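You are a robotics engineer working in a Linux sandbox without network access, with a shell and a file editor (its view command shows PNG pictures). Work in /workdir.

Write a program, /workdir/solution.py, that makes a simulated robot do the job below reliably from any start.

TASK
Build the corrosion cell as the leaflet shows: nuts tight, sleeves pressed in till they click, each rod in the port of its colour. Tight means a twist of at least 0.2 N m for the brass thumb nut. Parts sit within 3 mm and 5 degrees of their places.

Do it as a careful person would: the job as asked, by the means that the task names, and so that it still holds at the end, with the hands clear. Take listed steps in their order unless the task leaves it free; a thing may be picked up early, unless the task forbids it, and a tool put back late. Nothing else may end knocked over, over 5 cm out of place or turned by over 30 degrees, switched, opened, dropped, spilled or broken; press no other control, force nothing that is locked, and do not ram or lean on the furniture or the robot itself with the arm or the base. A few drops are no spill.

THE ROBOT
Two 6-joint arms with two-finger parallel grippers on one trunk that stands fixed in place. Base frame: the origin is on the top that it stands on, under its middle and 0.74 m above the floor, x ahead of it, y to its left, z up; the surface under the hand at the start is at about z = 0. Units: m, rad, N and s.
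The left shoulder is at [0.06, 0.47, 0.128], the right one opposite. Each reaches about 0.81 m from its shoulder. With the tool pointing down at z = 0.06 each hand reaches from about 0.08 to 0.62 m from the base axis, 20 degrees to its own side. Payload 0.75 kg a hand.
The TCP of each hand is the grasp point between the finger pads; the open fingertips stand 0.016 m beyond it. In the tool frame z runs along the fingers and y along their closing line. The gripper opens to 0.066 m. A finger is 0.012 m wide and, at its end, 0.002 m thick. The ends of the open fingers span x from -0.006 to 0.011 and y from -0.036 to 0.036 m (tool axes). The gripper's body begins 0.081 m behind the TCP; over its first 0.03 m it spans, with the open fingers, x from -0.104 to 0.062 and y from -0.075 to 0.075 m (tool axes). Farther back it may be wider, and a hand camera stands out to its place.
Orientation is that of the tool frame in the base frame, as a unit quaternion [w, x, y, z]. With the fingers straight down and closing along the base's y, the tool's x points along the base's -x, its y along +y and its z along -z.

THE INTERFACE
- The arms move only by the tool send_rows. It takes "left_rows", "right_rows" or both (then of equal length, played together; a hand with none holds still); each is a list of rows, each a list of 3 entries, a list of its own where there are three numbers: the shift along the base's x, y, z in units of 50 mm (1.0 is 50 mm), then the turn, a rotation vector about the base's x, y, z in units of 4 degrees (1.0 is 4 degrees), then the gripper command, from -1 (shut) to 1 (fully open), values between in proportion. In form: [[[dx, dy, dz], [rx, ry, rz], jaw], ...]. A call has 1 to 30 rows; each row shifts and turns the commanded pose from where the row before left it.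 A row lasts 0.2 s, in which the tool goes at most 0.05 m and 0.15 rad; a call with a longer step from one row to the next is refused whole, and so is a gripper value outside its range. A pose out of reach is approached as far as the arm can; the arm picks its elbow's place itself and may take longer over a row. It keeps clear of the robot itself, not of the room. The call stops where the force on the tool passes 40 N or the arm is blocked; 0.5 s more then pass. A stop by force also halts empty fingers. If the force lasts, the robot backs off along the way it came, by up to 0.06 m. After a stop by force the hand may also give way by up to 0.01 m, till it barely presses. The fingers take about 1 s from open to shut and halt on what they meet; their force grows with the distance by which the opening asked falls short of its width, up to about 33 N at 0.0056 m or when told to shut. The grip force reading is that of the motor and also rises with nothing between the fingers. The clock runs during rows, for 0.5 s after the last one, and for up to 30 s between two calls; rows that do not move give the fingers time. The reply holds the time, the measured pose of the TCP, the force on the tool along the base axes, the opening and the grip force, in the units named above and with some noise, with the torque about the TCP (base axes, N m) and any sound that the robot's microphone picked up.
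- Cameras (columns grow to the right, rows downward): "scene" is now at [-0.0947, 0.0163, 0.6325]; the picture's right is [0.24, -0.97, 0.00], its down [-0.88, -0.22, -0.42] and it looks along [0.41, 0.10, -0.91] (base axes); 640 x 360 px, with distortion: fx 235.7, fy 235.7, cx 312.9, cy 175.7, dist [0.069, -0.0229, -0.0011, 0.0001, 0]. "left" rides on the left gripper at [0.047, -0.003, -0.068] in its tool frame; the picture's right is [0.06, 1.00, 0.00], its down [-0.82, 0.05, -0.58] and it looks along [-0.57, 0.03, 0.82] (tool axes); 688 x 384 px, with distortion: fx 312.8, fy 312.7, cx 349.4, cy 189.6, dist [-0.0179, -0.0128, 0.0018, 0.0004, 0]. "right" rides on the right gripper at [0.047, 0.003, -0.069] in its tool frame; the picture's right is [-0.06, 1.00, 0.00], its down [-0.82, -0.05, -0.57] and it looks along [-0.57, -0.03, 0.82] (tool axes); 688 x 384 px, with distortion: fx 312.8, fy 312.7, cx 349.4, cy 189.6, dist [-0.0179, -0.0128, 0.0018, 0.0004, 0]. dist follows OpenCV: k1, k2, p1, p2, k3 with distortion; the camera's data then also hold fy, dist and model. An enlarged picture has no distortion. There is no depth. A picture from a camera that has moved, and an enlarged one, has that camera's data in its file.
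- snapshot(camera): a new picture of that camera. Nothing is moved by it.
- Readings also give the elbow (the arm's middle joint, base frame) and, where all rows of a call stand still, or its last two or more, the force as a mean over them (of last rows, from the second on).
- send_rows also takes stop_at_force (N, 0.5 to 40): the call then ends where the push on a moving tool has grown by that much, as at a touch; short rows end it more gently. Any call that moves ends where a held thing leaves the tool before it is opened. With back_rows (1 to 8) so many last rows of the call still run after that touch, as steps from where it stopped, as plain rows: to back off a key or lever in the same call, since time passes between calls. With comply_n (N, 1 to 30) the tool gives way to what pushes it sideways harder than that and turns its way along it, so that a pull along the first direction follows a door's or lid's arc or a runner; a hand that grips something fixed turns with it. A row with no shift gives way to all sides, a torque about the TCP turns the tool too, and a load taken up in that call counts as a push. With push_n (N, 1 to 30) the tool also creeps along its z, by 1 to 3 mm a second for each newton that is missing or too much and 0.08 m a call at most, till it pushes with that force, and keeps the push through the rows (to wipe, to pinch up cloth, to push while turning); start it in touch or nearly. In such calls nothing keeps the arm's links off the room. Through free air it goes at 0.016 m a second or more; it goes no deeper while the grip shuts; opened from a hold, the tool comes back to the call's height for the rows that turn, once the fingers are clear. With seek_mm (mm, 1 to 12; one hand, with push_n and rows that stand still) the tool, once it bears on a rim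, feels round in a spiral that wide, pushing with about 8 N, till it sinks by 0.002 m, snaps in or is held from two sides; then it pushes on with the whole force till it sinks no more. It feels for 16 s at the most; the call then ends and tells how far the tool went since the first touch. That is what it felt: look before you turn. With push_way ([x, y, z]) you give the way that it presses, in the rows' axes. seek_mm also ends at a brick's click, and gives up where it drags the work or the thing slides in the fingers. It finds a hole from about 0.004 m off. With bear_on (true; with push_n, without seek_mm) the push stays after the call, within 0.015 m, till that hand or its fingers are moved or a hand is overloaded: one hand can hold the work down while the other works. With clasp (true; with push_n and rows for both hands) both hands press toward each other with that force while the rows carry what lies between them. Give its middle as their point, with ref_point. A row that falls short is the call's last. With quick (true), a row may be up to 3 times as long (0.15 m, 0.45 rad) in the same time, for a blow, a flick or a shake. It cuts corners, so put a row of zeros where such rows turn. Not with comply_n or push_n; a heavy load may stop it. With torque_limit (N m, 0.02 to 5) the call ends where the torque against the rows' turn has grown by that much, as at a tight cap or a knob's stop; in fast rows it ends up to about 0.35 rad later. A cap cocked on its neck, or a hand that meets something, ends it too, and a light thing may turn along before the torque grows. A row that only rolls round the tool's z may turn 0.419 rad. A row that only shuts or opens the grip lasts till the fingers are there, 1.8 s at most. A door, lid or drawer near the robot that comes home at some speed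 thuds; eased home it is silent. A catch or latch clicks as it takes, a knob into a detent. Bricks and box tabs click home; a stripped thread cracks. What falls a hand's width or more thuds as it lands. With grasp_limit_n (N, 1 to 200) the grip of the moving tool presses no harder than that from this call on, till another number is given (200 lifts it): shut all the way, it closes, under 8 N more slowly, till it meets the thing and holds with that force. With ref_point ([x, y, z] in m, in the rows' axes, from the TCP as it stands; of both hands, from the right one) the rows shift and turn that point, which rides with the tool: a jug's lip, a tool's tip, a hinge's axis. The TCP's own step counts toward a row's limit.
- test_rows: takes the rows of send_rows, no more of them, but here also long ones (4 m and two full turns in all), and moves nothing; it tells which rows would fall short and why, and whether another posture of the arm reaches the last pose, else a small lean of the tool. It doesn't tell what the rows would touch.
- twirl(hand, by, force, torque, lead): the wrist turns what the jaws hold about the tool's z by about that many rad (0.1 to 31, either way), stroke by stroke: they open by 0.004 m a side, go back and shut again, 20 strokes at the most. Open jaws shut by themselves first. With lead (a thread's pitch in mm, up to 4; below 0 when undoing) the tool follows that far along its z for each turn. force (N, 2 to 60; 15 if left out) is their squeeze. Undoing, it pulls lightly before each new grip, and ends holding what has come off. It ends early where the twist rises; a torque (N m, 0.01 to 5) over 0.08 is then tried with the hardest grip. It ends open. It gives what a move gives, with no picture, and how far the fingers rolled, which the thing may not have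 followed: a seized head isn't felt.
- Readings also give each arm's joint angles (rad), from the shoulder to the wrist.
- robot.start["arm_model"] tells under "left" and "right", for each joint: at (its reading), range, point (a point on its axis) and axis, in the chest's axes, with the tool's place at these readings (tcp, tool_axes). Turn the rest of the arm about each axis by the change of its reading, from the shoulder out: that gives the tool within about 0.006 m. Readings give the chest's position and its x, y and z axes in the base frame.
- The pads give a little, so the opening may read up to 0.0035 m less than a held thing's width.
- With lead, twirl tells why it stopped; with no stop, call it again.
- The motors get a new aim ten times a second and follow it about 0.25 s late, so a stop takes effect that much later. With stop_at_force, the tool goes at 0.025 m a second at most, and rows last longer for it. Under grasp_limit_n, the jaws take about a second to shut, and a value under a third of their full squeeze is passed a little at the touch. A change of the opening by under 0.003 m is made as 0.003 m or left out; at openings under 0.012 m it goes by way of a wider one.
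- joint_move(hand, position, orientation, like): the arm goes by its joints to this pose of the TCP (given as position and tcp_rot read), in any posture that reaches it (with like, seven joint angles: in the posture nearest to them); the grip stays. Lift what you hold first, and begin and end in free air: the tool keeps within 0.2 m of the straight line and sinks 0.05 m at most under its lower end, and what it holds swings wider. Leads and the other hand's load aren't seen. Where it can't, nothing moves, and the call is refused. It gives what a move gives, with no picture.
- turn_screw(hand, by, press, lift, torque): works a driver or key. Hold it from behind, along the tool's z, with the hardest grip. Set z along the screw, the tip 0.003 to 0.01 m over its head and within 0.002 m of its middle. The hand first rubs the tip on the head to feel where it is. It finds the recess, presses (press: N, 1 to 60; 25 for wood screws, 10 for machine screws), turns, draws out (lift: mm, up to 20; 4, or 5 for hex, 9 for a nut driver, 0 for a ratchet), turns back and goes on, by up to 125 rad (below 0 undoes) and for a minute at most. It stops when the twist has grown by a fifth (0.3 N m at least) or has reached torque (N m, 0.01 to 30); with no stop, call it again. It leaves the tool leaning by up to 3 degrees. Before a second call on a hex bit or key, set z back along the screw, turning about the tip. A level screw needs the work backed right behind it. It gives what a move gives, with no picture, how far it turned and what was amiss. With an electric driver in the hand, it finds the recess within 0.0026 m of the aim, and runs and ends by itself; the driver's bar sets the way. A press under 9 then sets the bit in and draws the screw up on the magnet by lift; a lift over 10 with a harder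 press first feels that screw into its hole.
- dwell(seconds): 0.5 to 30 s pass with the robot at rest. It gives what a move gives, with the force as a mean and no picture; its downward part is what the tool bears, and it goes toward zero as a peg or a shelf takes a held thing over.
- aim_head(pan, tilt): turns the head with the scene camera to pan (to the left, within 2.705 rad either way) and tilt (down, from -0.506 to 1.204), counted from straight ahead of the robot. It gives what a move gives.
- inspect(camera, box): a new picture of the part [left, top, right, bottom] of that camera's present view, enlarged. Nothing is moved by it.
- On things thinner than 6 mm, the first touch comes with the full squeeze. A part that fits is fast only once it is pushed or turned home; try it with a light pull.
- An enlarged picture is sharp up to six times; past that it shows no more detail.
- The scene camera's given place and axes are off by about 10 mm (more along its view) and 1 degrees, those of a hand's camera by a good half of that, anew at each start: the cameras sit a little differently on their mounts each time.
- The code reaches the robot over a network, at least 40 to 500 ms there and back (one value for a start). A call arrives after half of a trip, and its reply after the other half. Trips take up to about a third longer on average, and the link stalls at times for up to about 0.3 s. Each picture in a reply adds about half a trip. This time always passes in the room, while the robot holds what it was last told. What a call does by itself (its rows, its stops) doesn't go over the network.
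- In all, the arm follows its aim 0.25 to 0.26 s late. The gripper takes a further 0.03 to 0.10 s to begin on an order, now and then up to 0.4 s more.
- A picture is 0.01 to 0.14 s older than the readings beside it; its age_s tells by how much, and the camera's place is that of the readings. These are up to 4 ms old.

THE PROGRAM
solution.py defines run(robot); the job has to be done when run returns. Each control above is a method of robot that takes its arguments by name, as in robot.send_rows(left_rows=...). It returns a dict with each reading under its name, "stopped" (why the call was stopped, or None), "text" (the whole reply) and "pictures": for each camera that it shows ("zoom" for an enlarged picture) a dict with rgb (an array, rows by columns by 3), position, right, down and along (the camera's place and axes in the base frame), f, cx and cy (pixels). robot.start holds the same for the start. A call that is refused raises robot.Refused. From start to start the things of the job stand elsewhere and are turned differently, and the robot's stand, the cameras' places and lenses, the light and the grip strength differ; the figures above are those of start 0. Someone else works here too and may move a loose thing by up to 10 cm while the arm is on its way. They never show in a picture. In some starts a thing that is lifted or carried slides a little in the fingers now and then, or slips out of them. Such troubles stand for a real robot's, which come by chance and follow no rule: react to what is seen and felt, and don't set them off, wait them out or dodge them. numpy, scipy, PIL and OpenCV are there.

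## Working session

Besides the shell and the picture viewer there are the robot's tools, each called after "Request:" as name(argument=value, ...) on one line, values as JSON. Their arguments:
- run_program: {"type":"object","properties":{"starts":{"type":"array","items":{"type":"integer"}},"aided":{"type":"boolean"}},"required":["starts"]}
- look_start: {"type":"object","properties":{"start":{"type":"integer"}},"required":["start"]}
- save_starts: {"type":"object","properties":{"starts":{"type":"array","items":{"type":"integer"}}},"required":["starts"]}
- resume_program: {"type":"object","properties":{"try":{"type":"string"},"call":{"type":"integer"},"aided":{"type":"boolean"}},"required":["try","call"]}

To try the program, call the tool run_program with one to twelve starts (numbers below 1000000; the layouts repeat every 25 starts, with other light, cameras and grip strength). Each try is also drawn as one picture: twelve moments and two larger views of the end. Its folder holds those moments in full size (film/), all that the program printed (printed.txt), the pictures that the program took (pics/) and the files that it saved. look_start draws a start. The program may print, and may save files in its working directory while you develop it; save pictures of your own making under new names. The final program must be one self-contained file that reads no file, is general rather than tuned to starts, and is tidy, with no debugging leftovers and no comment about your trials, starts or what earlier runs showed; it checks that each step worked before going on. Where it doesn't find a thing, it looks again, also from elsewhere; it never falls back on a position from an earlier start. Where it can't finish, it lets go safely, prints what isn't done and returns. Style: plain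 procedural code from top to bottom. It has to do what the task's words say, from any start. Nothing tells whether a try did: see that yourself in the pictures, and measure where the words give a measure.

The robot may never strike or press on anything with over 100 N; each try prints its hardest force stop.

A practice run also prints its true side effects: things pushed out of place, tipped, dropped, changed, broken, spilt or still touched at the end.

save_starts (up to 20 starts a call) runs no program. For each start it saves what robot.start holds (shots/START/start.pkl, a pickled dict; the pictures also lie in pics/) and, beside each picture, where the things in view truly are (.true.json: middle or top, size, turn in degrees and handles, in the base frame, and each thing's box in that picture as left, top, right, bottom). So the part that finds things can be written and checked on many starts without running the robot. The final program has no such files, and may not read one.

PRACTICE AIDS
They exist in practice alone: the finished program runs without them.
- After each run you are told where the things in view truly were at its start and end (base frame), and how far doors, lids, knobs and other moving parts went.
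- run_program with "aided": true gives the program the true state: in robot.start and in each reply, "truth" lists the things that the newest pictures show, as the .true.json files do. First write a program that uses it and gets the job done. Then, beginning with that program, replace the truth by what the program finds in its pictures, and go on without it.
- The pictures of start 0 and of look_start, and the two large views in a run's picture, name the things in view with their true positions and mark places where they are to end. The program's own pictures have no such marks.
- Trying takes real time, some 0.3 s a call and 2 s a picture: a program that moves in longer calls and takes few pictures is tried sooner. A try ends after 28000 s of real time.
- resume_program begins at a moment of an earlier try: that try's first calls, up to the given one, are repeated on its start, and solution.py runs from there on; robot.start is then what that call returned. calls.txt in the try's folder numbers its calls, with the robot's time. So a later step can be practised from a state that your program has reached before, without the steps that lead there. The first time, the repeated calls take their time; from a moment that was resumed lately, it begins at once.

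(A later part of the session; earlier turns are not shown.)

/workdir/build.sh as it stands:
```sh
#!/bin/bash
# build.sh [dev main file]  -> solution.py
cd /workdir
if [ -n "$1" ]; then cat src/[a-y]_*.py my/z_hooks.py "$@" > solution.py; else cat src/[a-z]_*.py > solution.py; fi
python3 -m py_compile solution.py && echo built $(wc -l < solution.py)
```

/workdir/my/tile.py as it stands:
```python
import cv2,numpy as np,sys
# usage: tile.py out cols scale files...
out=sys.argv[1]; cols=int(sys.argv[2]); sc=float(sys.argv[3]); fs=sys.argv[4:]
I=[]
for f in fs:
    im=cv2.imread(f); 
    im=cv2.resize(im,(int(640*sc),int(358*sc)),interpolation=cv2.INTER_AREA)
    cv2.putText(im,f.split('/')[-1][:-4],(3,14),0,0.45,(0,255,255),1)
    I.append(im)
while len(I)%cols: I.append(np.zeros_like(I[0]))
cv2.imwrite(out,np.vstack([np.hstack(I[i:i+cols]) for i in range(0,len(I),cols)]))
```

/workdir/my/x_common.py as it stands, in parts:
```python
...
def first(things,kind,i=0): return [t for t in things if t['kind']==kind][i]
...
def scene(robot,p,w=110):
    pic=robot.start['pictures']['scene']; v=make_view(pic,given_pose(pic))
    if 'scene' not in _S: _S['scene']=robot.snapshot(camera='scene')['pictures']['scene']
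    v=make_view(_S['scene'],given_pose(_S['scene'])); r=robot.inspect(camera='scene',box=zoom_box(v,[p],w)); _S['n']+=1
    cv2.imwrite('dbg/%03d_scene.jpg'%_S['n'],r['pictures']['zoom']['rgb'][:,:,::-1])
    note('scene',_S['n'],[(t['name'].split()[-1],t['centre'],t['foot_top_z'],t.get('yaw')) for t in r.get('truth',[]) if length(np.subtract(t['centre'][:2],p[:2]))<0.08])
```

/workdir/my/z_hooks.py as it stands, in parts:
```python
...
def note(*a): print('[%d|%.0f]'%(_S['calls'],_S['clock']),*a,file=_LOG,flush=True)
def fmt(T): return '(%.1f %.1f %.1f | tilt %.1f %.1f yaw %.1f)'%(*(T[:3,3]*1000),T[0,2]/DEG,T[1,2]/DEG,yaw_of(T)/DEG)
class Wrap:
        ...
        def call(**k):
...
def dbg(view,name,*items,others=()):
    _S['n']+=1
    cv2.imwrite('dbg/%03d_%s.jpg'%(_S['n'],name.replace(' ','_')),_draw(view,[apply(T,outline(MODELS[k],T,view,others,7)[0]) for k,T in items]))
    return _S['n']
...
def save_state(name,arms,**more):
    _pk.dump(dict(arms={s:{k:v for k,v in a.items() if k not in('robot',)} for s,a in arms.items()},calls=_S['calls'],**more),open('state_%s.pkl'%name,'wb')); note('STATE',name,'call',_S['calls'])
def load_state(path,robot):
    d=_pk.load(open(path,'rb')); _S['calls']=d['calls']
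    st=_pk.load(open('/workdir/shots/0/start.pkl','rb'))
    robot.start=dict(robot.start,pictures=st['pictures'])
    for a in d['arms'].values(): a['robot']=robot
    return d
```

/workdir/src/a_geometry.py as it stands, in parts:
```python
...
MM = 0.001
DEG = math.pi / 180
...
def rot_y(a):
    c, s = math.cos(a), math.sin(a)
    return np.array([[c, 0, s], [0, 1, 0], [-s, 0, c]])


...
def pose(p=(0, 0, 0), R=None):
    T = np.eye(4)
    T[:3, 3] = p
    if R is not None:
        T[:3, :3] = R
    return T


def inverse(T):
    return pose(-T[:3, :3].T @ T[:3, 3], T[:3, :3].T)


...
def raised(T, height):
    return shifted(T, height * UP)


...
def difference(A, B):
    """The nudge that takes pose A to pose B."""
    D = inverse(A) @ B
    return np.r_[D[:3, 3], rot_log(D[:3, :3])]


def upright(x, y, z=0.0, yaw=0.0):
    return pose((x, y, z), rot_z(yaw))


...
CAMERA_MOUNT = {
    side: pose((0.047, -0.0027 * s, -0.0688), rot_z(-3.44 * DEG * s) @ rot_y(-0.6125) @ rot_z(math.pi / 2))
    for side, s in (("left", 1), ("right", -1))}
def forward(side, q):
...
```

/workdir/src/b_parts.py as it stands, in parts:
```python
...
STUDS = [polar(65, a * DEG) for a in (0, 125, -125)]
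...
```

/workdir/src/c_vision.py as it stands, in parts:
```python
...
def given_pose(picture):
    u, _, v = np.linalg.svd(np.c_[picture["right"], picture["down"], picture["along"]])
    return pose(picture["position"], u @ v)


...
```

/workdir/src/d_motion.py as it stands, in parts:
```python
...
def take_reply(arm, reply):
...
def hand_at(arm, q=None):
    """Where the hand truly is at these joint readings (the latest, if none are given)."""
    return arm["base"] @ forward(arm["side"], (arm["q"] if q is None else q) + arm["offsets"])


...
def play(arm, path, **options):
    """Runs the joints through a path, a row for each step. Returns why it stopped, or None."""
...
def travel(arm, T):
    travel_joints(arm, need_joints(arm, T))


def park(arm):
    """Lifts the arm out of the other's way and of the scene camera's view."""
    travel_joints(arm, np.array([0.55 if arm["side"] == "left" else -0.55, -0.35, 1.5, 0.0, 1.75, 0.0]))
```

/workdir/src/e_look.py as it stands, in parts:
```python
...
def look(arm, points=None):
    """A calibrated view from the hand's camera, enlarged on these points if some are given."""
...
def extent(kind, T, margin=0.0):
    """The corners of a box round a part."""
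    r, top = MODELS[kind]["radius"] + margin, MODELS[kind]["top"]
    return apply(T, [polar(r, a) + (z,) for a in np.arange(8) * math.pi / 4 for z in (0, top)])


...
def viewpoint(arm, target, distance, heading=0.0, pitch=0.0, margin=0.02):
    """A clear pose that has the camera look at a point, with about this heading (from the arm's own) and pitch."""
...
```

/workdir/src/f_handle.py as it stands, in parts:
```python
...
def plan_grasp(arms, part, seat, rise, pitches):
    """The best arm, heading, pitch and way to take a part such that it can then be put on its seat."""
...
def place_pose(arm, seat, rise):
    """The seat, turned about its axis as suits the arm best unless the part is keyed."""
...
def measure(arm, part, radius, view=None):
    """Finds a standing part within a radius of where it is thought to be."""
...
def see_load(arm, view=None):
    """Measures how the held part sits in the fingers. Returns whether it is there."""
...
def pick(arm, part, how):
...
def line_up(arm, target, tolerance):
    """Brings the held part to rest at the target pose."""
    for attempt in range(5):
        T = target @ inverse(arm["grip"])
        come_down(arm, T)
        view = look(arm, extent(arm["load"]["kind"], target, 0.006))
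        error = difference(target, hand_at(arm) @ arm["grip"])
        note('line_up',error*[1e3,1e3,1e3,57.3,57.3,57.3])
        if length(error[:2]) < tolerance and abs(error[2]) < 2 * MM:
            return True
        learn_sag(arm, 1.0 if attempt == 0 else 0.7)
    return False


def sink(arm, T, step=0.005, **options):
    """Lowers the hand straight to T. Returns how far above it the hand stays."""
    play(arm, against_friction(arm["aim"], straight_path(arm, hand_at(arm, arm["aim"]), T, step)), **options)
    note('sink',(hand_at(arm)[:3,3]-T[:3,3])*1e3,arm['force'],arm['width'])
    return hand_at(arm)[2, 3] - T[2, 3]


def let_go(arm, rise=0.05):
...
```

```bash
cd /workdir && cat > my/t7.py <<'EOF'
exec(open('/workdir/my/dev.py').read())
for s in range(0,20,2):
    st=pickle.load(open('/workdir/shots/%d/start.pkl'%s,'rb')); out=[]
    for side in ('left','right'):
        arm={'side':side}; take_reply(arm,st); F=forward(side,arm['q']); w,x,y,z=st[side+'_tcp_rot']
        P=pose(st[side+'_position'],Rotation.from_quat([x,y,z,w]).as_matrix())
        print(s,side,difference(F,P)*1e3,difference(np.eye(4),inverse(F)@given_pose(st['pictures'][side])@inverse(CAMERA_MOUNT[side]))*1e3,st['chest position'],st['chest axes'][0])
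print(st['text'][:1500] if 'text' in st else st.keys())
EOF
python3 my/t7.py
```

```text
0 left [-0.12 -0.05 -0.4  -0.14 -1.45 -0.71] [-0.78  0.04 -0.89  1.14 -1.53 -3.78] [0.0, 0.0, 0.1279] [1.0, -0.0004, 0.0]
0 right [ 0.25 -0.23  0.22  1.7  -0.14  2.01] [ 0.57  0.89 -0.08  1.77  0.78 -0.83] [0.0, 0.0, 0.1279] [1.0, -0.0004, 0.0]
2 left [-0.57 -0.17  0.38 -0.47  1.73  0.78] [-0.47 -0.59  0.39 -0.99  0.9   0.84] [-0.0003, 0.0, 0.1279] [1.0, -0.0004, 0.0]
2 right [ 0.26 -0.46 -0.52  0.07 -0.9   4.26] [-0.45  0.01  0.03 -0.67 -0.3   4.21] [-0.0003, 0.0, 0.1279] [1.0, -0.0004, 0.0]
4 left [-0.45 -0.06  0.21 -0.48  0.2  -1.15] [-1.78  0.33  1.96  0.74  0.57  0.06] [-0.0001, -0.0001, 0.1281] [1.0, -0.0004, 0.0]
4 right [-0.07 -0.44  0.09  1.42 -1.02  5.08] [ 0.51 -0.35  0.17  0.99 -0.35  3.81] [-0.0001, -0.0001, 0.1281] [1.0, -0.0004, 0.0]
6 left [ 0.28 -0.29 -0.04 -0.49  0.19  1.26] [ 0.45  0.15  0.02 -0.35  0.34 -0.82] [0.0001, 0.0002, 0.128] [1.0, -0.0004, 0.0]
6 right [ 0.17 -0.55 -0.02  1.34 -1.86  1.38] [ 0.65 -0.7  -0.02  0.98 -1.02  0.17] [0.0001, 0.0002, 0.128] [1.0, -0.0004, 0.0]
8 left [ 0.05 -0.31  0.26 -0.06 -1.51 -0.61] [ 0.65 -0.22 -0.06  0.34 -0.6  -1.49] [-0.0, -0.0, 0.128] [1.0, 0.0, 0.0]
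8 right [-0.27  0.2   0.21 -0.07 -1.2   1.54] [ 0.19 -0.61  0.31  1.37 -0.29  0.62] [-0.0, -0.0, 0.128] [1.0, 0.0, 0.0]
10 left [ 0.2   0.06  0.13 -0.86 -1.44 -0.15] [-0.32 -0.07  0.08 -1.87  1.26  0.42] [-0.0001, 0.0, 0.128] [1.0, 0.0, 0.0]
10 right [ 0.3  -0.22 -0.48  1.91 -3.18  1.09] [ 0.41  0.82 -0.33 -0.83 -0.78  2.23] [-0.0001, 0.0, 0.128] [1.0, 0.0, 0.0]
12 left [-0.61  0.07  0.    1.78 -1.58 -2.15] [-0.39  0.46 -0.77  1.06 -1.83 -1.  ] [-0.0001, -0.0, 0.1279] [1.0, -0.0004, 0.0]
12 right [ 0.01 -0.33  0.36 -0.32  1.52  1.53] [ 0.33 -0.73  0.54 -0.72 -0.11  1.33] [-0.0001, -0.0, 0.1279] [1.0, -0.0004, 0.0]
14 left [-0.09 -0.28 -0.02 -0.47  0.66  0.26] [ 0.26 -0.77 -0.42 -1.56 -0.23  0.31] [-0.0001, 0.0001, 0.1279] [1.0, -0.0004, 0.0]
14 right [ 0.32 -0.46  0.34  0.66  0.41  0.62] [-0.52 -0.28  0.24  0.28  1.37  0.75] [-0.0001, 0.0001, 0.1279] [1.0, -0.0004, 0.0]
16 left [ 0.07 -0.01  0.26  0.45  0.2  -1.4 ] [ 0.16  0.14 -0.1   1.8  -2.46 -0.94] [0.0001, -0.0001, 0.128] [1.0, -0.0004, 0.0]
16 right [ 0.08 -0.21  0.55  0.6   0.61  2.04] [ 0.13 -0.63  0.67  1.74  0.07  2.51] [0.0001, -0.0001, 0.128] [1.0, -0.0004, 0.0]
18 left [-0.11 -0.33 -0.24  0.43 -2.27  0.14] [-0.05  0.02 -0.49  0.4  -2.71 -1.56] [0.0, -0.0, 0.128] [1.0, -0.0004, 0.0]
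18 right [-0.29  0.09 -0.13  0.71 -1.07  2.01] [ 0.42 -0.08 -0.12  0.41 -2.22 -0.47] [0.0, -0.0, 0.128] [1.0, -0.0004, 0.0]
clock: 0.0
left_position: [0.396, 0.4704, 0.2038]
left_tcp_rot: [-0.005, 0.0, 1.0, -0.001]
left_ft_force: [-1.0, 0.8, -0.5]
left_ft_torque: [0.01, 0.02, -0.01]
left_gripper_width: 0.066
left_grip_force: 0.1
left_joint angles: [-0.003, -0.066, 0.0, 1.731, 0.002, 1.489, -0.003]
left_elbow: [0.0999, 0.4699, 0.4309]
right_position: [0.2923, -0.3593, 0.3407]
right_tcp_rot: [-0.005, 0.001, 1.0, -0.003]
right_ft_force: [-0.2, -0.4, -0.5]
right_ft_torque: [-0.01, 0.02, -0.02]
right_gripper_width: 0.066
right_grip_force: 0.1
right_joint angles: [0.445, -0.264, 0.0, 1.47, 0.0, 1.948, 0.445]
right_elbow: [0.0411, -0.4791, 0.4331]
chest position: [0.0, -0.0, 0.128]
chest axes: [[1.0, -0.0004, 0.0], [0.0004, 1.0, 0.0], [0.0, 0.0, 1.0]]
head pan, tilt: [-0.028, 0.939]
```

```bash
cd /workdir
sed -i 's/learn_sag(arm, 1.0 if attempt == 0 else 0.7)/learn_sag(arm, 1.0 if attempt == 0 else 0.5)/' src/f_handle.py
cat > my/x6.py <<'EOF'
exec(open('/workdir/my/x_common.py').read())
def run(robot):
    robot=Wrap(robot); d=load_state('/workdir/runs/011_start13/state_gasket.pkl',robot); arms=d['arms']; L,R=arms['left'],arms['right']; things=L['things']
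    stand=first(things,'stand'); lid=first(things,'lid'); first(things,'gasket')['pose']=raised(stand['pose'],0.083); first(things,'jar')['pose']=raised(stand['pose'],0.009)
    S=raised(stand['pose'],0.094); rise=0.05
    c,arm,how=plan_grasp([L],lid,S,rise,np.array([0,10,20,30,40])*DEG); note('plan',c,np.array(how)*57.3)
    pick(L,lid,how); travel(L,raised(S,rise)@inverse(L['grip'])); see_load(L)
    line_up(L,raised(S,0.031),0.6*MM); see_load(L); scene(robot,S[:3,3]+(0,0,0.02)); T=S@inverse(L['grip'])
    save_state('lidover',arms)
    for h in (0.019,0.010,0,-0.005):
        if sink(L,raised(T,h))>0.004: break
    scene(robot,S[:3,3]+(0,0,0.02)); see_load(L)
    if hand_at(L)[2,3]-T[2,3]>0.004:
        play(L,[L['aim']],push_n=10,seek_mm=5,push_way=[0,0,-1]); note(fmt(inverse(T)@hand_at(L))); scene(robot,S[:3,3]+(0,0,0.02))
    if hand_at(L)[2,3]-T[2,3]>0.004: return
    let_go(L); park(L); lid['pose']=S
    travel(R,viewpoint(R,S[:3,3]+(0,0,0.01),0.22)); measure(R,lid,0.005)
    travel(R,viewpoint(R,S[:3,3]+(0,0,0.01),0.22,0,0.9)); measure(R,lid,0.005); scene(robot,S[:3,3]+(0,0,0.02))
    save_state('lid',arms)
EOF
./build.sh my/x6.py
```

```text
built 1073
```

Request:
resume_program(try="011_start13", call=109, aided=true)

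```text
start 13: the program ran to its end; ended at 311 s after 41 calls; force stops 0; side effects: none; picture: runs/014_start13/film.png
truly, at the start (base frame, m): cell stand middle [0.33, 0.0, 0.06], turned -90.0 degrees; glass jar middle [0.15, 0.142, 0.041], turned -61.0 degrees; orange rim gasket middle [0.391, 0.158, 0.006], turned -80.0 degrees; white cell lid middle [0.369, 0.351, 0.014], turned -45.0 degrees; green specimen rod middle [0.413, -0.28, 0.077], turned -82.0 degrees; purple gas tube middle [0.426, -0.371, 0.068], turned -82.0 degrees; red graphite rod middle [0.393, -0.143, 0.068], turned -82.0 degrees; red graphite rod middle [0.419, -0.325, 0.068], turned -82.0 degrees; blue reference electrode middle [0.406, -0.234, 0.068], turned -82.0 degrees; yellow temperature probe middle [0.4, -0.189, 0.068], turned -82.0 degrees; brass thumb nut middle [0.453, 0.028, 0.008], turned -74.0 degrees; brass thumb nut middle [0.568, -0.234, 0.008], turned -37.0 degrees; brass thumb nut middle [0.305, -0.174, 0.008], turned 173.0 degrees; black port sleeve middle [0.155, -0.004, 0.012], turned 126.0 degrees; black port sleeve middle [0.276, -0.385, 0.012], turned 156.0 degrees; black port sleeve middle [0.276, -0.29, 0.012], turned 116.0 degrees
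truly, at the end (base frame, m): cell stand middle [0.33, 0.0, 0.06], turned -90.0 degrees; glass jar middle [0.33, -0.001, 0.05], turned -10.0 degrees; orange rim gasket middle [0.33, -0.001, 0.089], turned -100.0 degrees; white cell lid middle [0.331, 0.0, 0.108], turned -90.0 degrees; green specimen rod middle [0.413, -0.28, 0.077], turned -82.0 degrees; purple gas tube middle [0.426, -0.371, 0.068], turned -82.0 degrees; red graphite rod middle [0.393, -0.143, 0.068], turned -82.0 degrees; red graphite rod middle [0.419, -0.325, 0.068], turned -82.0 degrees; blue reference electrode middle [0.406, -0.234, 0.068], turned -82.0 degrees; yellow temperature probe middle [0.4, -0.189, 0.068], turned -82.0 degrees; brass thumb nut middle [0.305, -0.174, 0.008], turned 173.0 degrees; black port sleeve middle [0.155, -0.004, 0.012], turned 126.0 degrees; black port sleeve middle [0.276, -0.385, 0.012], turned 156.0 degrees; black port sleeve middle [0.276, -0.29, 0.012], turned 116.0 degrees; black port sleeve middle [0.31, -0.116, 0.012], turned -157.0 degrees; black port sleeve middle [0.107, -0.32, 0.012], turned 12.0 degrees
```

```bash
cd /workdir && cat runs/014_start13/log.txt | cut -c1-330; python3 my/tile.py my/a.png 4 0.56 $(ls runs/014_start13/dbg/*.jpg)
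```

```text
[109|0] plan 0.9681529195899273 [330.02  10.    57.3 ]
[111|223] measure lid 1 (380.0 347.2 0.3 | tilt 0.1 0.0 yaw 44.2) 0.94 was (380.4 347.6 0.0 | tilt 0.0 0.0 yaw 44.2)
[113|228] at grasp (3.7 0.8 -0.9 | tilt -0.0 -0.2 yaw 0.0)
[116|231] measure lid 2 (380.4 347.3 0.3 | tilt 0.0 0.1 yaw 44.1) 0.91 was (380.0 347.2 0.3 | tilt 0.0 0.0 yaw 44.2)
[116|231] settled (-0.5 -1.3 0.4 | tilt 0.2 0.1 yaw 0.0)
[117|233] closed 0.0285 30.7 (-0.6 -0.6 0.1 | tilt 0.1 0.1 yaw 0.0)
[119|236] load lid 3 0.91 [-0.15 -0.93 -0.29  0.05 -0.39  0.02] (379.5 346.1 38.6 | tilt -0.1 0.1 yaw 44.2)
[121|242] load lid 4 0.90 [ 0.   -0.01 -0.01  0.01  0.01 -0.  ] (335.3 -5.8 141.2 | tilt 0.4 0.1 yaw -0.9)
[123|245] line_up [ 2.5  -1.25 -4.84  0.51  0.24 -0.05]
[125|248] line_up [ 0.54  0.04 -5.65  0.36 -0.03  0.14]
[127|251] line_up [-1.34  1.23 -3.97  0.65  0.2  -0.08]
[129|254] line_up [-1.   -1.15  1.57  0.02  0.13 -0.09]
[131|258] line_up [-1.07 -0.93 -1.74  0.02  0.15  0.  ]
[132|258] load lid 5 0.90 [ 0.04  0.01 -0.02  0.3  -0.64  0.04] (333.3 -4.8 123.4 | tilt 0.3 0.7 yaw -1.0)
[134|258] scene 6 [('stand', [0.33, 0.0, 0.06], [0.0, 0.12], -90.0), ('jar', [0.33, -0.001, 0.05], [0.009, 0.091], -10.0), ('gasket', [0.329, -0.001, 0.089], [0.083, 0.094], -100.0), ('lid', [0.329, -0.001, 0.137], [0.122, 0.152], -90.0)]
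[134|258] STATE lidover call 134
[135|262] sink [0.1  1.77 1.09] [ 0.6 -1.8 -4.7] 0.0285
[136|264] sink [-0.62  1.42  1.77] [  5.5 -10.5  -1.6] 0.0285
[137|266] sink [-0.58  0.81  5.12] [ 0.5  0.  -2.9] 0.0285
[138|266] scene 7 [('stand', [0.33, 0.0, 0.06], [0.0, 0.12], -90.0), ('jar', [0.33, -0.001, 0.05], [0.009, 0.091], -10.0), ('gasket', [0.329, -0.001, 0.089], [0.083, 0.094], -100.0), ('lid', [0.33, 0.0, 0.113], [0.098, 0.128], -90.0)]
[139|266] load lid 8 0.91 [-0.01  0.01 -0.01 -0.    0.15 -0.06] (333.7 -3.0 99.0 | tilt -0.1 0.3 yaw -0.9)
[140|286]    > send_rows {'push_n': 10, 'seek_mm': 5, 'push_way': [0, 0, -1]} F [-2.7, 3.8, 5.2] w 0.0285 | the left tool went since the first touch: [0.0005, 0.0002, -0.001]
[140|286] (0.8 0.1 2.3 | tilt -2.5 0.2 yaw 0.7)
[141|286] scene 9 [('stand', [0.33, 0.0, 0.06], [0.0, 0.12], -90.0), ('jar', [0.33, -0.001, 0.05], [0.009, 0.091], -10.0), ('gasket', [0.33, -0.001, 0.088], [0.083, 0.094], -100.0), ('lid', [0.331, 0.0, 0.108], [0.094, 0.122], -90.0)]
[147|304] measure lid 10 (335.3 -3.7 93.7 | tilt -0.0 -0.0 yaw -0.9) 0.99 was (334.4 -3.7 94.0 | tilt 0.0 0.0 yaw -0.9)
[149|309] measure lid 11 (336.0 -4.2 94.5 | tilt 0.0 -0.1 yaw -1.0) 0.98 was (335.3 -3.7 93.7 | tilt 0.0 0.0 yaw -0.9)
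[150|309] scene 12 [('stand', [0.33, 0.0, 0.06], [0.0, 0.12], -90.0), ('jar', [0.33, -0.001, 0.05], [0.009, 0.091], -10.0), ('gasket', [0.33, -0.001, 0.089], [0.083, 0.094], -100.0), ('lid', [0.331, 0.0, 0.108], [0.094, 0.122], -90.0)]
[150|309] STATE lid call 150
```

View /workdir/my/a.png

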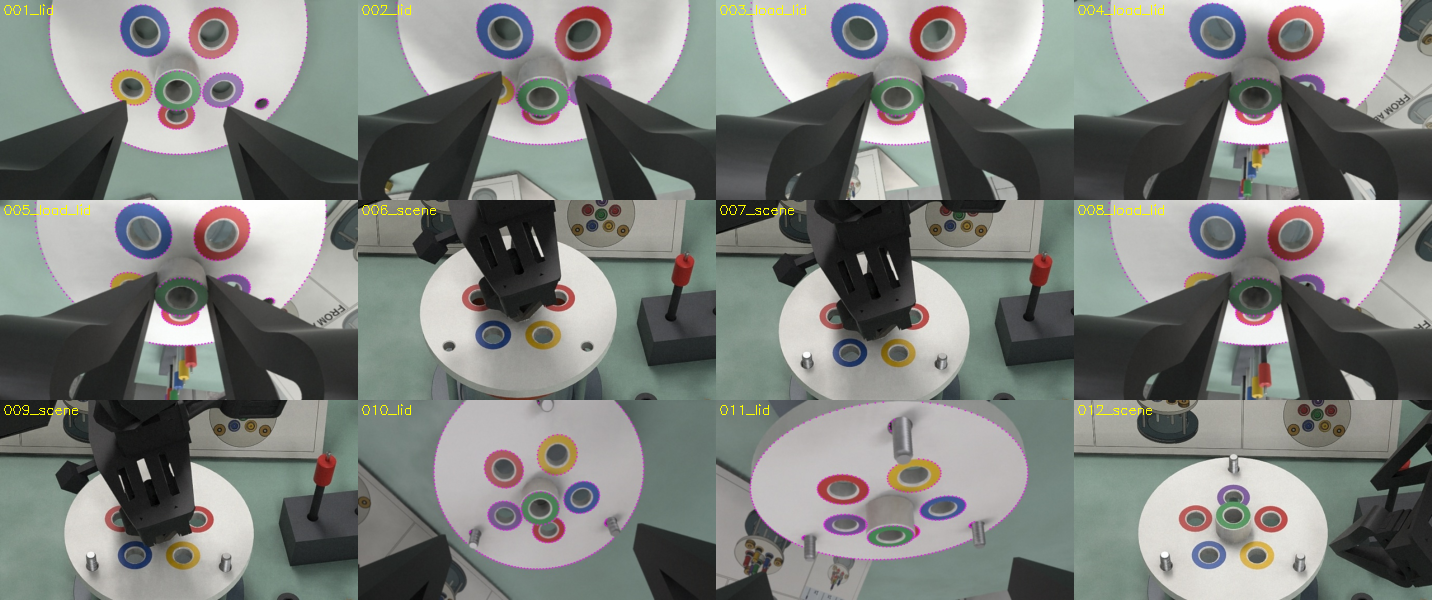

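```bash
cd /workdir
cat > my/x7.py <<'EOF'
exec(open('/workdir/my/x_common.py').read())
def run(robot):
    robot=Wrap(robot); d=load_state('/workdir/runs/014_start13/state_lid.pkl',robot); arms=d['arms']; L,R=arms['left'],arms['right']; things=L['things']
    stand=first(things,'stand'); lid=first(things,'lid'); nut=first(things,'nut',2)
    S=stand['pose']@upright(STUDS[2][0]*MM,STUDS[2][1]*MM,0.104); rise=0.045
    c,arm,how=plan_grasp([R],nut,S,rise,[0]); note('plan',c,np.array(how)*57.3)
    pick(R,nut,how); S=place_pose(R,S,rise); travel(R,raised(S,rise)@inverse(R['grip'])); see_load(R)
    line_up(R,raised(S,0.021),0.6*MM); see_load(R); scene(robot,S[:3,3]+(0,0,0.02),70); T=S@inverse(R['grip'])
    save_state('nutover',arms)
    def st(): note('at',fmt(inverse(S)@hand_at(R)@R['grip']),R['q']*57.3,R['reply']['right_ft_torque'])
    play(R,[R['aim']]*10,push_n=4); st(); see_load(R); scene(robot,S[:3,3]+(0,0,0.02),70)
    save_state('nuton',arms)
    for i in range(3):
        take_reply(R,robot.twirl(hand='right',by=6.28,lead=1.5,torque=0.35)); R['aim']=R['q'].copy(); st(); v=look(R,extent('nut',raised(S,0.012),0.02)); dbg(v,'tw',('nut',raised(S,0.012))); scene(robot,S[:3,3]+(0,0,0.02),70)
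    print(R['reply']['text'])
EOF
./build.sh my/x7.py
```

```text
built 1069
```

Request:
resume_program(try="014_start13", call=150, aided=true)

```text
start 13: the program ran to its end; ended at 400 s after 31 calls; force stops 0; side effects: none; picture: runs/015_start13/film.png
truly, at the start (base frame, m): cell stand middle [0.33, 0.0, 0.06], turned -90.0 degrees; glass jar middle [0.15, 0.142, 0.041], turned -61.0 degrees; orange rim gasket middle [0.391, 0.158, 0.006], turned -80.0 degrees; white cell lid middle [0.369, 0.351, 0.014], turned -45.0 degrees; green specimen rod middle [0.413, -0.28, 0.077], turned -82.0 degrees; purple gas tube middle [0.426, -0.371, 0.068], turned -82.0 degrees; red graphite rod middle [0.393, -0.143, 0.068], turned -82.0 degrees; red graphite rod middle [0.419, -0.325, 0.068], turned -82.0 degrees; blue reference electrode middle [0.406, -0.234, 0.068], turned -82.0 degrees; yellow temperature probe middle [0.4, -0.189, 0.068], turned -82.0 degrees; brass thumb nut middle [0.453, 0.028, 0.008], turned -74.0 degrees; brass thumb nut middle [0.568, -0.234, 0.008], turned -37.0 degrees; brass thumb nut middle [0.305, -0.174, 0.008], turned 173.0 degrees; black port sleeve middle [0.155, -0.004, 0.012], turned 126.0 degrees; black port sleeve middle [0.276, -0.385, 0.012], turned 156.0 degrees; black port sleeve middle [0.276, -0.29, 0.012], turned 116.0 degrees
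truly, at the end (base frame, m): cell stand middle [0.33, 0.0, 0.06], turned -90.0 degrees; glass jar middle [0.33, -0.001, 0.05], turned -10.0 degrees; orange rim gasket middle [0.33, -0.001, 0.089], turned -100.0 degrees; white cell lid middle [0.331, 0.0, 0.108], turned -90.0 degrees; green specimen rod middle [0.413, -0.28, 0.077], turned -82.0 degrees; purple gas tube middle [0.426, -0.371, 0.068], turned -82.0 degrees; red graphite rod middle [0.393, -0.143, 0.068], turned -82.0 degrees; red graphite rod middle [0.419, -0.325, 0.068], turned -82.0 degrees; blue reference electrode middle [0.406, -0.234, 0.068], turned -82.0 degrees; yellow temperature probe middle [0.4, -0.189, 0.068], turned -82.0 degrees; brass thumb nut middle [0.453, 0.028, 0.008], turned -74.0 degrees; brass thumb nut middle [0.568, -0.234, 0.008], turned -37.0 degrees; brass thumb nut middle [0.34, -0.03, 0.116], turned 32.0 degrees; black port sleeve middle [0.155, -0.004, 0.012], turned 126.0 degrees; black port sleeve middle [0.276, -0.385, 0.012], turned 156.0 degrees; black port sleeve middle [0.276, -0.29, 0.012], turned 116.0 degrees
clock: 398.1
left_position: [0.2956, 0.6152, 0.3577]
left_tcp_rot: [0.109, -0.263, 0.958, 0.034]
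left_ft_force: [0.4, 0.1, -0.1]
left_mean force: [-0.06, -0.03, -0.06]
left_ft_torque: [-0.03, -0.01, -0.01]
left_gripper_width: 0.0375
left_grip_force: 0.0
left_joint angles: [-0.55, -0.337, 0.0, 1.491, -0.003, 1.759, -0.016]
left_elbow: [0.0231, 0.448, 0.4313]
right_position: [0.3059, -0.0635, 0.1384]
right_tcp_rot: [-0.009, 0.841, 0.541, 0.018]
right_ft_force: [1.7, 2.2, 1.6]
right_mean force: [1.3, 2.31, 1.84]
right_ft_torque: [-0.21, 0.06, -0.01]
right_gripper_width: 0.0
right_grip_force: 11.0
right_joint angles: [1.026, 0.394, 0.0, 1.325, 0.0, 1.381, 3.025]
right_elbow: [0.148, -0.3241, 0.382]
chest position: [0.0, 0.0001, 0.128]
chest axes: [[1.0, 0.0, 0.0], [0.0, 1.0, 0.0], [0.0, 0.0, 1.0]]
head pan, tilt: [0.002, 1.002]
fingers rolled: 0.0
strokes: 0
stopped: the jaws are shut, and hold nothing
```

```bash
cd /workdir && cat runs/015_start13/log.txt | sed "s/('stand'.*('lid'/('lid'/" | cut -c1-330; python3 my/tile.py my/a.png 4 0.56 $(ls runs/015_start13/dbg/*.jpg)
```

```text
[150|0] plan 2.383801137717419 [150.01   0.    57.3 ]
[152|316] measure nut 1 (307.4 -178.4 -0.4 | tilt -0.0 0.0 yaw -97.0) 0.82 was (305.0 -174.0 0.0 | tilt 0.0 0.0 yaw -97.0)
[154|321] at grasp (0.6 0.5 1.2 | tilt 0.1 0.2 yaw 0.2)
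[155|321] measure nut 2 (308.0 -178.7 -0.4 | tilt -0.1 0.1 yaw -97.0) 0.72 was (307.4 -178.4 -0.4 | tilt 0.0 0.0 yaw -97.0)
[155|321] settled (1.5 0.1 1.3 | tilt 0.0 0.3 yaw 0.2)
[156|324] closed 0.0264 31.1 (0.4 0.5 1.2 | tilt 0.1 0.1 yaw 0.1)
[158|326] load nut 3 0.74 [-0.45  0.48 -0.48 -0.03  0.98  0.  ] (308.3 -179.8 37.7 | tilt -0.7 0.7 yaw -97.0)
[160|334] load nut 4 0.79 [ 0.04  0.03 -0.03 -0.24  0.04 -0.  ] (300.3 -54.4 149.3 | tilt 0.1 1.8 yaw 148.6)
[162|337] line_up [ 0.18  1.11 -2.31  0.13  0.02 -0.02]
[164|340] line_up [ 0.43  1.63 -1.67  0.32 -0.05  0.08]
[166|343] line_up [ 0.37  0.27  1.06  0.01 -0.01 -0.09]
[167|343] load nut 5 0.78 [ 0.    0.   -0.01 -0.07 -0.04 -0.  ] (295.9 -56.3 126.2 | tilt 0.0 -0.1 yaw 149.0)
[169|343] scene 6 [('lid', [0.331, 0.0, 0.108], [0.094, 0.122], -90.0), ('nut', [0.292, -0.052, 0.135], [0.127, 0.142], 59.0)]
[169|343] STATE nutover call 169
[170|349]    > send_rows {'push_n': 4} F [-3.1, -5.3, 2.3] w 0.0264 | 
[170|349] at (1.2 -1.9 14.9 | tilt -0.0 1.0 yaw 0.0) [60.65 23.38 74.98  1.58 79.11 26.19] [0.2, -0.11, 0.01]
[171|349] load nut 7 0.79 [-0.12 -0.01  0.    0.12  1.5  -0.  ] (297.0 -53.9 118.9 | tilt 0.6 0.0 yaw 149.0)
[172|349] scene 8 [('lid', [0.331, 0.0, 0.108], [0.094, 0.122], -90.0), ('nut', [0.294, -0.05, 0.128], [0.12, 0.135], 59.0)]
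[172|349] STATE nuton call 172
[173|370]    > twirl {'hand': 'right', 'by': 6.28, 'lead': 1.5, 'torque': 0.35} F [0.9, 0.9, 3.4] w 0.0147 | fingers rolled: 2.094 / strokes: 2 / stopped: the grip shut on nothing
[173|370] at (-9.8 0.4 16.2 | tilt 0.9 4.0 yaw -144.7) [ 59.68  22.94  75.42   0.79  79.28 170.08] [-0.21, 0.08, 0.04]
[175|370] scene 10 [('lid', [0.331, 0.0, 0.108], [0.094, 0.122], -90.0), ('nut', [0.303, -0.055, 0.118], [0.098, 0.138], -100.0)]
[176|394]    > twirl {'hand': 'right', 'by': 6.28, 'lead': 1.5, 'torque': 0.35} F [1.9, 2.9, 2.8] w 0.0 | fingers rolled: 0.541 / strokes: 1 / stopped: the grip shut on nothing
[176|394] at (-20.1 1.7 17.4 | tilt 1.8 4.1 yaw -148.7) [ 58.8   22.59  75.77   0.    79.2  173.33] [-0.23, 0.1, 0.03]
[178|394] scene 12 [('lid', [0.331, 0.0, 0.108], [0.094, 0.122], -90.0), ('nut', [0.34, -0.03, 0.116], [0.1, 0.131], 32.0)]
[179|398]    > twirl {'hand': 'right', 'by': 6.28, 'lead': 1.5, 'torque': 0.35} F [1.7, 2.2, 1.6] w 0.0 | fingers rolled: 0.0 / strokes: 0 / stopped: the jaws are shut, and hold nothing
[179|398] at (-20.1 2.2 16.5 | tilt 1.8 4.0 yaw -148.7) [ 58.8   22.59  75.94   0.    79.11 173.33] [-0.21, 0.06, -0.01]
[181|398] scene 14 [('lid', [0.331, 0.0, 0.108], [0.094, 0.122], -90.0), ('nut', [0.34, -0.03, 0.116], [0.1, 0.131], 32.0)]
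```

View /workdir/my/a.png

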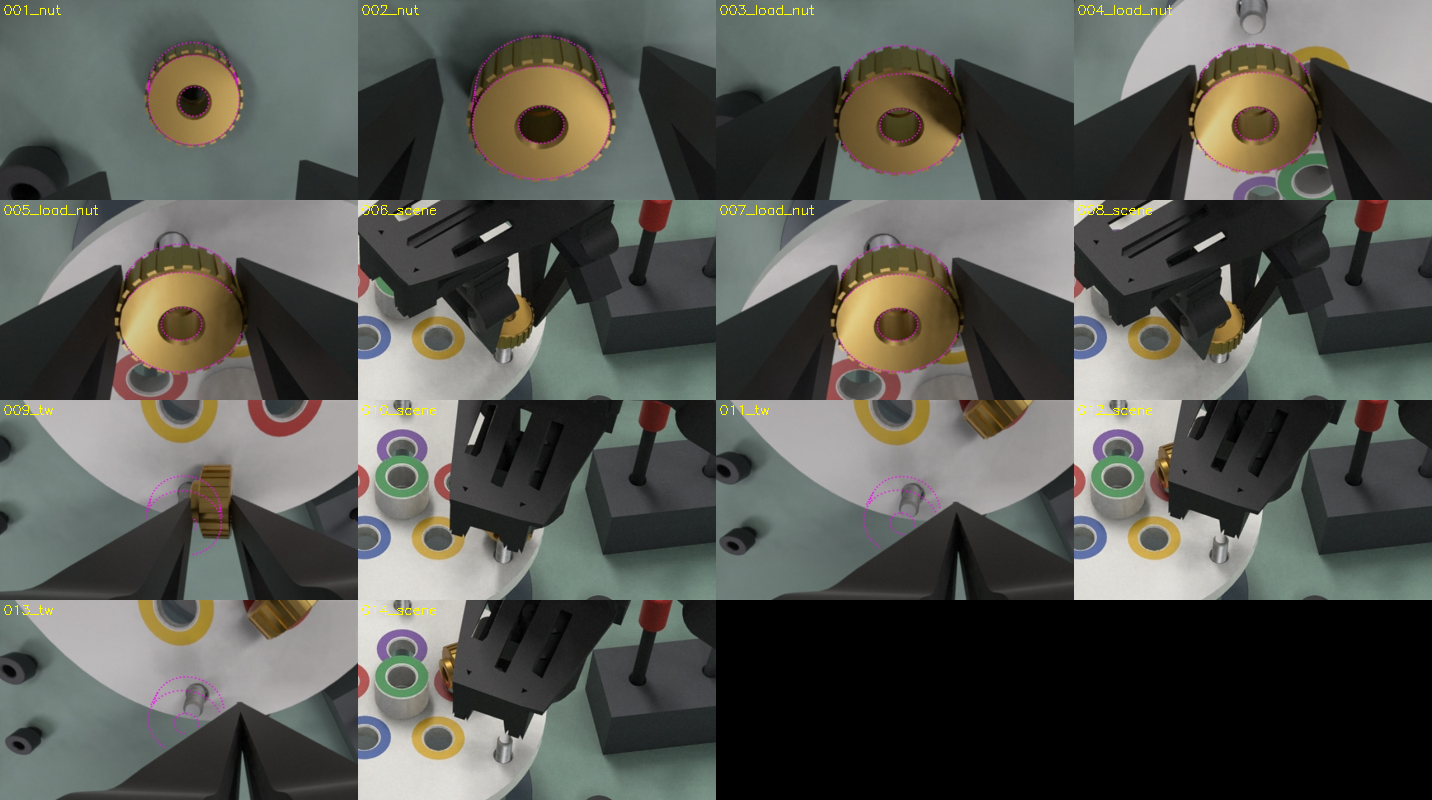

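```bash
cd /workdir && cat > my/x8.py <<'EOF'
exec(open('/workdir/my/x_common.py').read())
def run(robot):
    robot=Wrap(robot); d=load_state('/workdir/runs/015_start13/state_nutover.pkl',robot); arms=d['arms']; L,R=arms['left'],arms['right']; things=L['things']
    stand=first(things,'stand'); lid=first(things,'lid'); nut=first(things,'nut',2)
    S=stand['pose']@upright(STUDS[2][0]*MM,STUDS[2][1]*MM,0.104); S=upright(*S[:3,3])
    def st(see=True):
        if see: see_load(R)
        note('at',fmt(inverse(S)@hand_at(R)@R['grip']),R['q']*1e3,R['force'],R['reply']['right_ft_torque'])
    st()
    for i in range(5):
        play(R,[R['aim']+(0,0.005,0,0,0,0),R['aim']+(0,0.010,0,0,0,0)]); st()
    scene(robot,S[:3,3]+(0,0,0.02),70)
    save_state('nuton',arms)
    for i in range(4):
        play(R,[R['aim']+(0,0,0,0,0,0.1*k) for k in range(1,6)]); st()
    scene(robot,S[:3,3]+(0,0,0.02),70)
    save_state('nutturned',arms)
EOF
./build.sh my/x8.py
```

```text
built 1071
```

Request:
resume_program(try="015_start13", call=169, aided=true)

```text
start 13: the program ran to its end; ended at 371 s after 22 calls; force stops 0; side effects: tc nut2 is still touched; picture: runs/016_start13/film.png
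truly, at the start (base frame, m): cell stand middle [0.33, 0.0, 0.06], turned -90.0 degrees; glass jar middle [0.15, 0.142, 0.041], turned -61.0 degrees; orange rim gasket middle [0.391, 0.158, 0.006], turned -80.0 degrees; white cell lid middle [0.369, 0.351, 0.014], turned -45.0 degrees; green specimen rod middle [0.413, -0.28, 0.077], turned -82.0 degrees; purple gas tube middle [0.426, -0.371, 0.068], turned -82.0 degrees; red graphite rod middle [0.393, -0.143, 0.068], turned -82.0 degrees; red graphite rod middle [0.419, -0.325, 0.068], turned -82.0 degrees; blue reference electrode middle [0.406, -0.234, 0.068], turned -82.0 degrees; yellow temperature probe middle [0.4, -0.189, 0.068], turned -82.0 degrees; brass thumb nut middle [0.453, 0.028, 0.008], turned -74.0 degrees; brass thumb nut middle [0.568, -0.234, 0.008], turned -37.0 degrees; brass thumb nut middle [0.305, -0.174, 0.008], turned 173.0 degrees; black port sleeve middle [0.155, -0.004, 0.012], turned 126.0 degrees; black port sleeve middle [0.276, -0.385, 0.012], turned 156.0 degrees; black port sleeve middle [0.276, -0.29, 0.012], turned 116.0 degrees
truly, at the end (base frame, m): cell stand middle [0.33, 0.0, 0.06], turned -90.0 degrees; glass jar middle [0.33, -0.001, 0.05], turned -10.0 degrees; orange rim gasket middle [0.33, -0.001, 0.089], turned -100.0 degrees; white cell lid middle [0.331, 0.0, 0.108], turned -90.0 degrees; green specimen rod middle [0.413, -0.28, 0.077], turned -82.0 degrees; purple gas tube middle [0.426, -0.371, 0.068], turned -82.0 degrees; red graphite rod middle [0.393, -0.143, 0.068], turned -82.0 degrees; red graphite rod middle [0.419, -0.325, 0.068], turned -82.0 degrees; blue reference electrode middle [0.406, -0.234, 0.068], turned -82.0 degrees; yellow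 temperature probe middle [0.4, -0.189, 0.068], turned -82.0 degrees; brass thumb nut middle [0.293, -0.053, 0.119], turned -55.0 degrees; black port sleeve middle [0.155, -0.004, 0.012], turned 126.0 degrees; black port sleeve middle [0.276, -0.385, 0.012], turned 156.0 degrees; black port sleeve middle [0.276, -0.29, 0.012], turned 116.0 degrees; black port sleeve middle [0.31, -0.116, 0.012], turned -157.0 degrees; black port sleeve middle [0.107, -0.32, 0.012], turned 12.0 degrees
```

```bash
cd /workdir && cat runs/016_start13/log.txt | sed "s/('stand'.*('lid'/('lid'/" | cut -c1-200; python3 my/tile.py my/a.png 4 0.5 $(ls runs/016_start13/dbg/*.jpg | sed -n '2p;3p;4p;6p;7p;8p;11p;12p')
```

```text
[170|0] load nut 1 0.81 [ 0.02 -0.01 -0.03  0.08  0.05 -0.  ] (295.9 -56.2 126.5 | tilt -0.0 -0.0 yaw 149.0)
[170|0] at (-0.4 0.1 22.5 | tilt -0.0 -0.0 yaw 149.0) [1056.69  410.31 1278.93   28.52 1424.17  456.19] [-1.7 -5.6 -2.8] [-0.03, -0.1, -0.01]
[172|348] load nut 2 0.82 [-0.03 -0.01  0.04  0.05 -0.03 -0.  ] (296.1 -56.6 125.5 | tilt -0.0 0.2 yaw 149.1)
[172|348] at (-0.2 -0.3 21.5 | tilt -0.0 0.2 yaw 149.1) [1056.53  412.78 1278.35   27.04 1425.85  455.18] [-4.1 -7.5 -2.4] [0.25, -0.07, 0.0]
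[174|350] load nut 3 0.78 [ 0.04  0.01 -0.07 -0.09  0.04  0.  ] (295.9 -55.8 122.1 | tilt 0.3 0.3 yaw 149.1)
[174|350] at (-0.5 0.6 18.1 | tilt 0.3 0.3 yaw 149.1) [1056.9   420.1  1278.18   29.01 1423.06  455.79] [-2.9 -4.7 -1.2] [0.12, -0.12, -0.01]
[176|352] load nut 4 0.77 [-0.05 -0.02  0.08  0.07  0.06 -0.  ] (295.8 -56.7 117.7 | tilt 0.7 1.1 yaw 149.1)
[176|352] at (-0.5 -0.4 13.7 | tilt 0.7 1.1 yaw 149.1) [1056.11  429.84 1277.15   28.85 1427.77  455.37] [-4.5 -7.1 -0.5] [0.24, -0.12, -0.02]
[178|355] load nut 5 0.81 [-0.01 -0.    0.03  0.08  0.08 -0.  ] (295.9 -57.0 113.4 | tilt 0.8 1.4 yaw 149.0)
[178|355] at (-0.4 -0.7 9.4 | tilt 0.8 1.4 yaw 149.0) [1055.82  435.01 1283.31   28.74 1421.29  455.67] [-0.8 -3.   2.1] [-0.13, 0.01, 0.01]
[180|357] load nut 6 0.84 [ 0.23 -0.06  0.11 -0.83 -0.97  0.  ] (296.1 -57.7 110.6 | tilt 0.7 0.7 yaw 148.9)
[180|357] at (-0.2 -1.3 6.6 | tilt 0.7 0.7 yaw 148.9) [1055.01  442.11 1281.12   27.55 1425.49  456.74] [ -6.5 -11.    2.1] [0.28, -0.25, -0.01]
[182|357] scene 7 [('lid', [0.331, 0.0, 0.108], [0.094, 0.122], -90.0), ('nut', [0.293, -0.053, 0.119], [0.111, 0.126], 59.0), ('sleeve', [0.31, -0.116, 0.012], [0.0, 0.023], -157.0)]
[182|357] STATE nuton call 182
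[184|361] load nut 8 0.81 [ 0.04 -0.06 -0.19 -0.43  0.47  0.01] (296.2 -57.5 110.5 | tilt 0.9 0.6 yaw 120.4)
[184|361] at (-0.1 -1.2 6.5 | tilt 0.9 0.6 yaw 120.4) [1056.65  448.9  1271.36   23.55 1435.67  956.6 ] [ -5.8 -11.2   3.2] [0.53, 0.02, 0.02]
[186|364] load nut 9 0.81 [-0.15  0.01  0.07 -0.43  1.04  0.  ] (296.4 -57.2 110.1 | tilt 0.5 -0.0 yaw 92.1)
[186|364] at (0.1 -0.8 6.1 | tilt 0.5 -0.0 yaw 92.1) [1061.65  451.51 1268.15   12.29 1438.26 1456.69] [-5.8 -9.   2.3] [0.31, -0.02, 0.0]
[188|366] load nut 10 0.76 [-0.05 -0.01 -0.17  0.05  1.54 -0.  ] (296.3 -57.1 110.3 | tilt 0.5 -0.3 yaw 63.2)
[188|366] at (-0.0 -0.7 6.3 | tilt 0.5 -0.3 yaw 63.2) [1064.93  464.56 1247.47    5.   1462.55 1964.79] [-5.8 -9.7  3. ] [0.48, -0.26, 0.04]
[190|369] load nut 11 0.66 [-0.1   0.06 -0.12  0.59  0.99 -0.01] (296.8 -56.9 109.9 | tilt -0.2 -0.6 yaw 34.7)
[190|369] at (0.5 -0.6 5.9 | tilt -0.2 -0.6 yaw 34.7) [1063.96  474.   1234.11    5.72 1476.83 2461.34] [-5.6 -9.6  1.6] [0.21, -0.13, 0.07]
[191|369] scene 12 [('lid', [0.331, 0.0, 0.108], [0.094, 0.122], -90.0), ('nut', [0.293, -0.053, 0.119], [0.111, 0.126], -55.0), ('sleeve', [0.31, -0.116, 0.012], [0.0, 0.023], -157.0)]
[191|369] STATE nutturned call 191
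```

View /workdir/my/a.png

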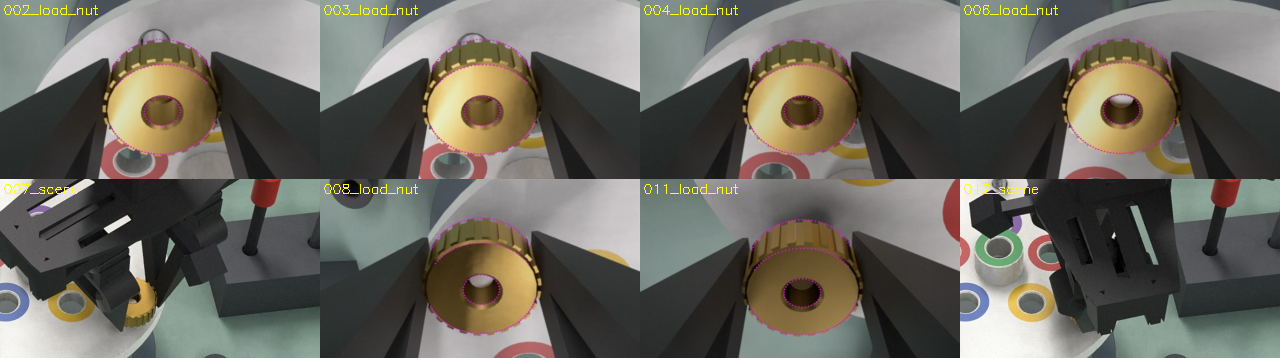

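```bash
cd /workdir
cat > my/x9.py <<'EOF'
exec(open('/workdir/my/x_common.py').read())
def run(robot):
    robot=Wrap(robot); d=load_state('/workdir/runs/016_start13/state_nuton.pkl',robot); arms=d['arms']; L,R=arms['left'],arms['right']; things=L['things']
    stand=first(things,'stand'); lid=first(things,'lid'); nut=first(things,'nut',2)
    S=stand['pose']@upright(STUDS[2][0]*MM,STUDS[2][1]*MM,0.104); S=upright(*S[:3,3])
    def st(): note('hand',fmt(inverse(S)@hand_at(R)@pose(R=rot_y(math.pi))),R['q']*1e3,R['force'],R['reply']['right_ft_torque'],R['width'])
    st(); nut['pose']=raised(S,0.007)
    play(R,[R['aim']-(0,0.018,0,0,0,0)]); st()
    for i in range(7):
        take_reply(R,robot.twirl(hand='right',by=6.28,lead=1.25,torque=0.35)); R['aim']=R['q'].copy(); R['opening']=R['width']; measure(R,nut,0.002); st(); scene(robot,S[:3,3]+(0,0,0.02),70)
        if 'stopped: ' in R['reply']['text']: break
    save_state('nuttight',arms)
EOF
./build.sh my/x9.py
```

```text
built 1066
```

Request:
resume_program(try="016_start13", call=182, aided=true)

```text
start 13: the program ran to its end; ended at 821 s after 23 calls; force stops 0; side effects: tc nut2 is still touched; picture: runs/017_start13/film.png
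truly, at the start (base frame, m): cell stand middle [0.33, 0.0, 0.06], turned -90.0 degrees; glass jar middle [0.15, 0.142, 0.041], turned -61.0 degrees; orange rim gasket middle [0.391, 0.158, 0.006], turned -80.0 degrees; white cell lid middle [0.369, 0.351, 0.014], turned -45.0 degrees; green specimen rod middle [0.413, -0.28, 0.077], turned -82.0 degrees; purple gas tube middle [0.426, -0.371, 0.068], turned -82.0 degrees; red graphite rod middle [0.393, -0.143, 0.068], turned -82.0 degrees; red graphite rod middle [0.419, -0.325, 0.068], turned -82.0 degrees; blue reference electrode middle [0.406, -0.234, 0.068], turned -82.0 degrees; yellow temperature probe middle [0.4, -0.189, 0.068], turned -82.0 degrees; brass thumb nut middle [0.453, 0.028, 0.008], turned -74.0 degrees; brass thumb nut middle [0.568, -0.234, 0.008], turned -37.0 degrees; brass thumb nut middle [0.305, -0.174, 0.008], turned 173.0 degrees; black port sleeve middle [0.155, -0.004, 0.012], turned 126.0 degrees; black port sleeve middle [0.276, -0.385, 0.012], turned 156.0 degrees; black port sleeve middle [0.276, -0.29, 0.012], turned 116.0 degrees
truly, at the end (base frame, m): cell stand middle [0.33, 0.0, 0.06], turned -90.0 degrees; glass jar middle [0.33, -0.001, 0.05], turned -10.0 degrees; white cell lid middle [0.331, 0.0, 0.108], turned -90.0 degrees; green specimen rod middle [0.413, -0.28, 0.077], turned -82.0 degrees; purple gas tube middle [0.426, -0.371, 0.068], turned -82.0 degrees; red graphite rod middle [0.393, -0.143, 0.068], turned -82.0 degrees; red graphite rod middle [0.419, -0.325, 0.068], turned -82.0 degrees; blue reference electrode middle [0.406, -0.234, 0.068], turned -82.0 degrees; yellow temperature probe middle [0.4, -0.189, 0.068], turned -82.0 degrees; brass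 thumb nut middle [0.293, -0.053, 0.114], turned 146.0 degrees; black port sleeve middle [0.155, -0.004, 0.012], turned 126.0 degrees; black port sleeve middle [0.276, -0.385, 0.012], turned 156.0 degrees; black port sleeve middle [0.276, -0.29, 0.012], turned 116.0 degrees; black port sleeve middle [0.31, -0.116, 0.012], turned -157.0 degrees; black port sleeve middle [0.107, -0.32, 0.012], turned 12.0 degrees; black port sleeve middle [0.105, -0.054, 0.012], turned -115.0 degrees
```

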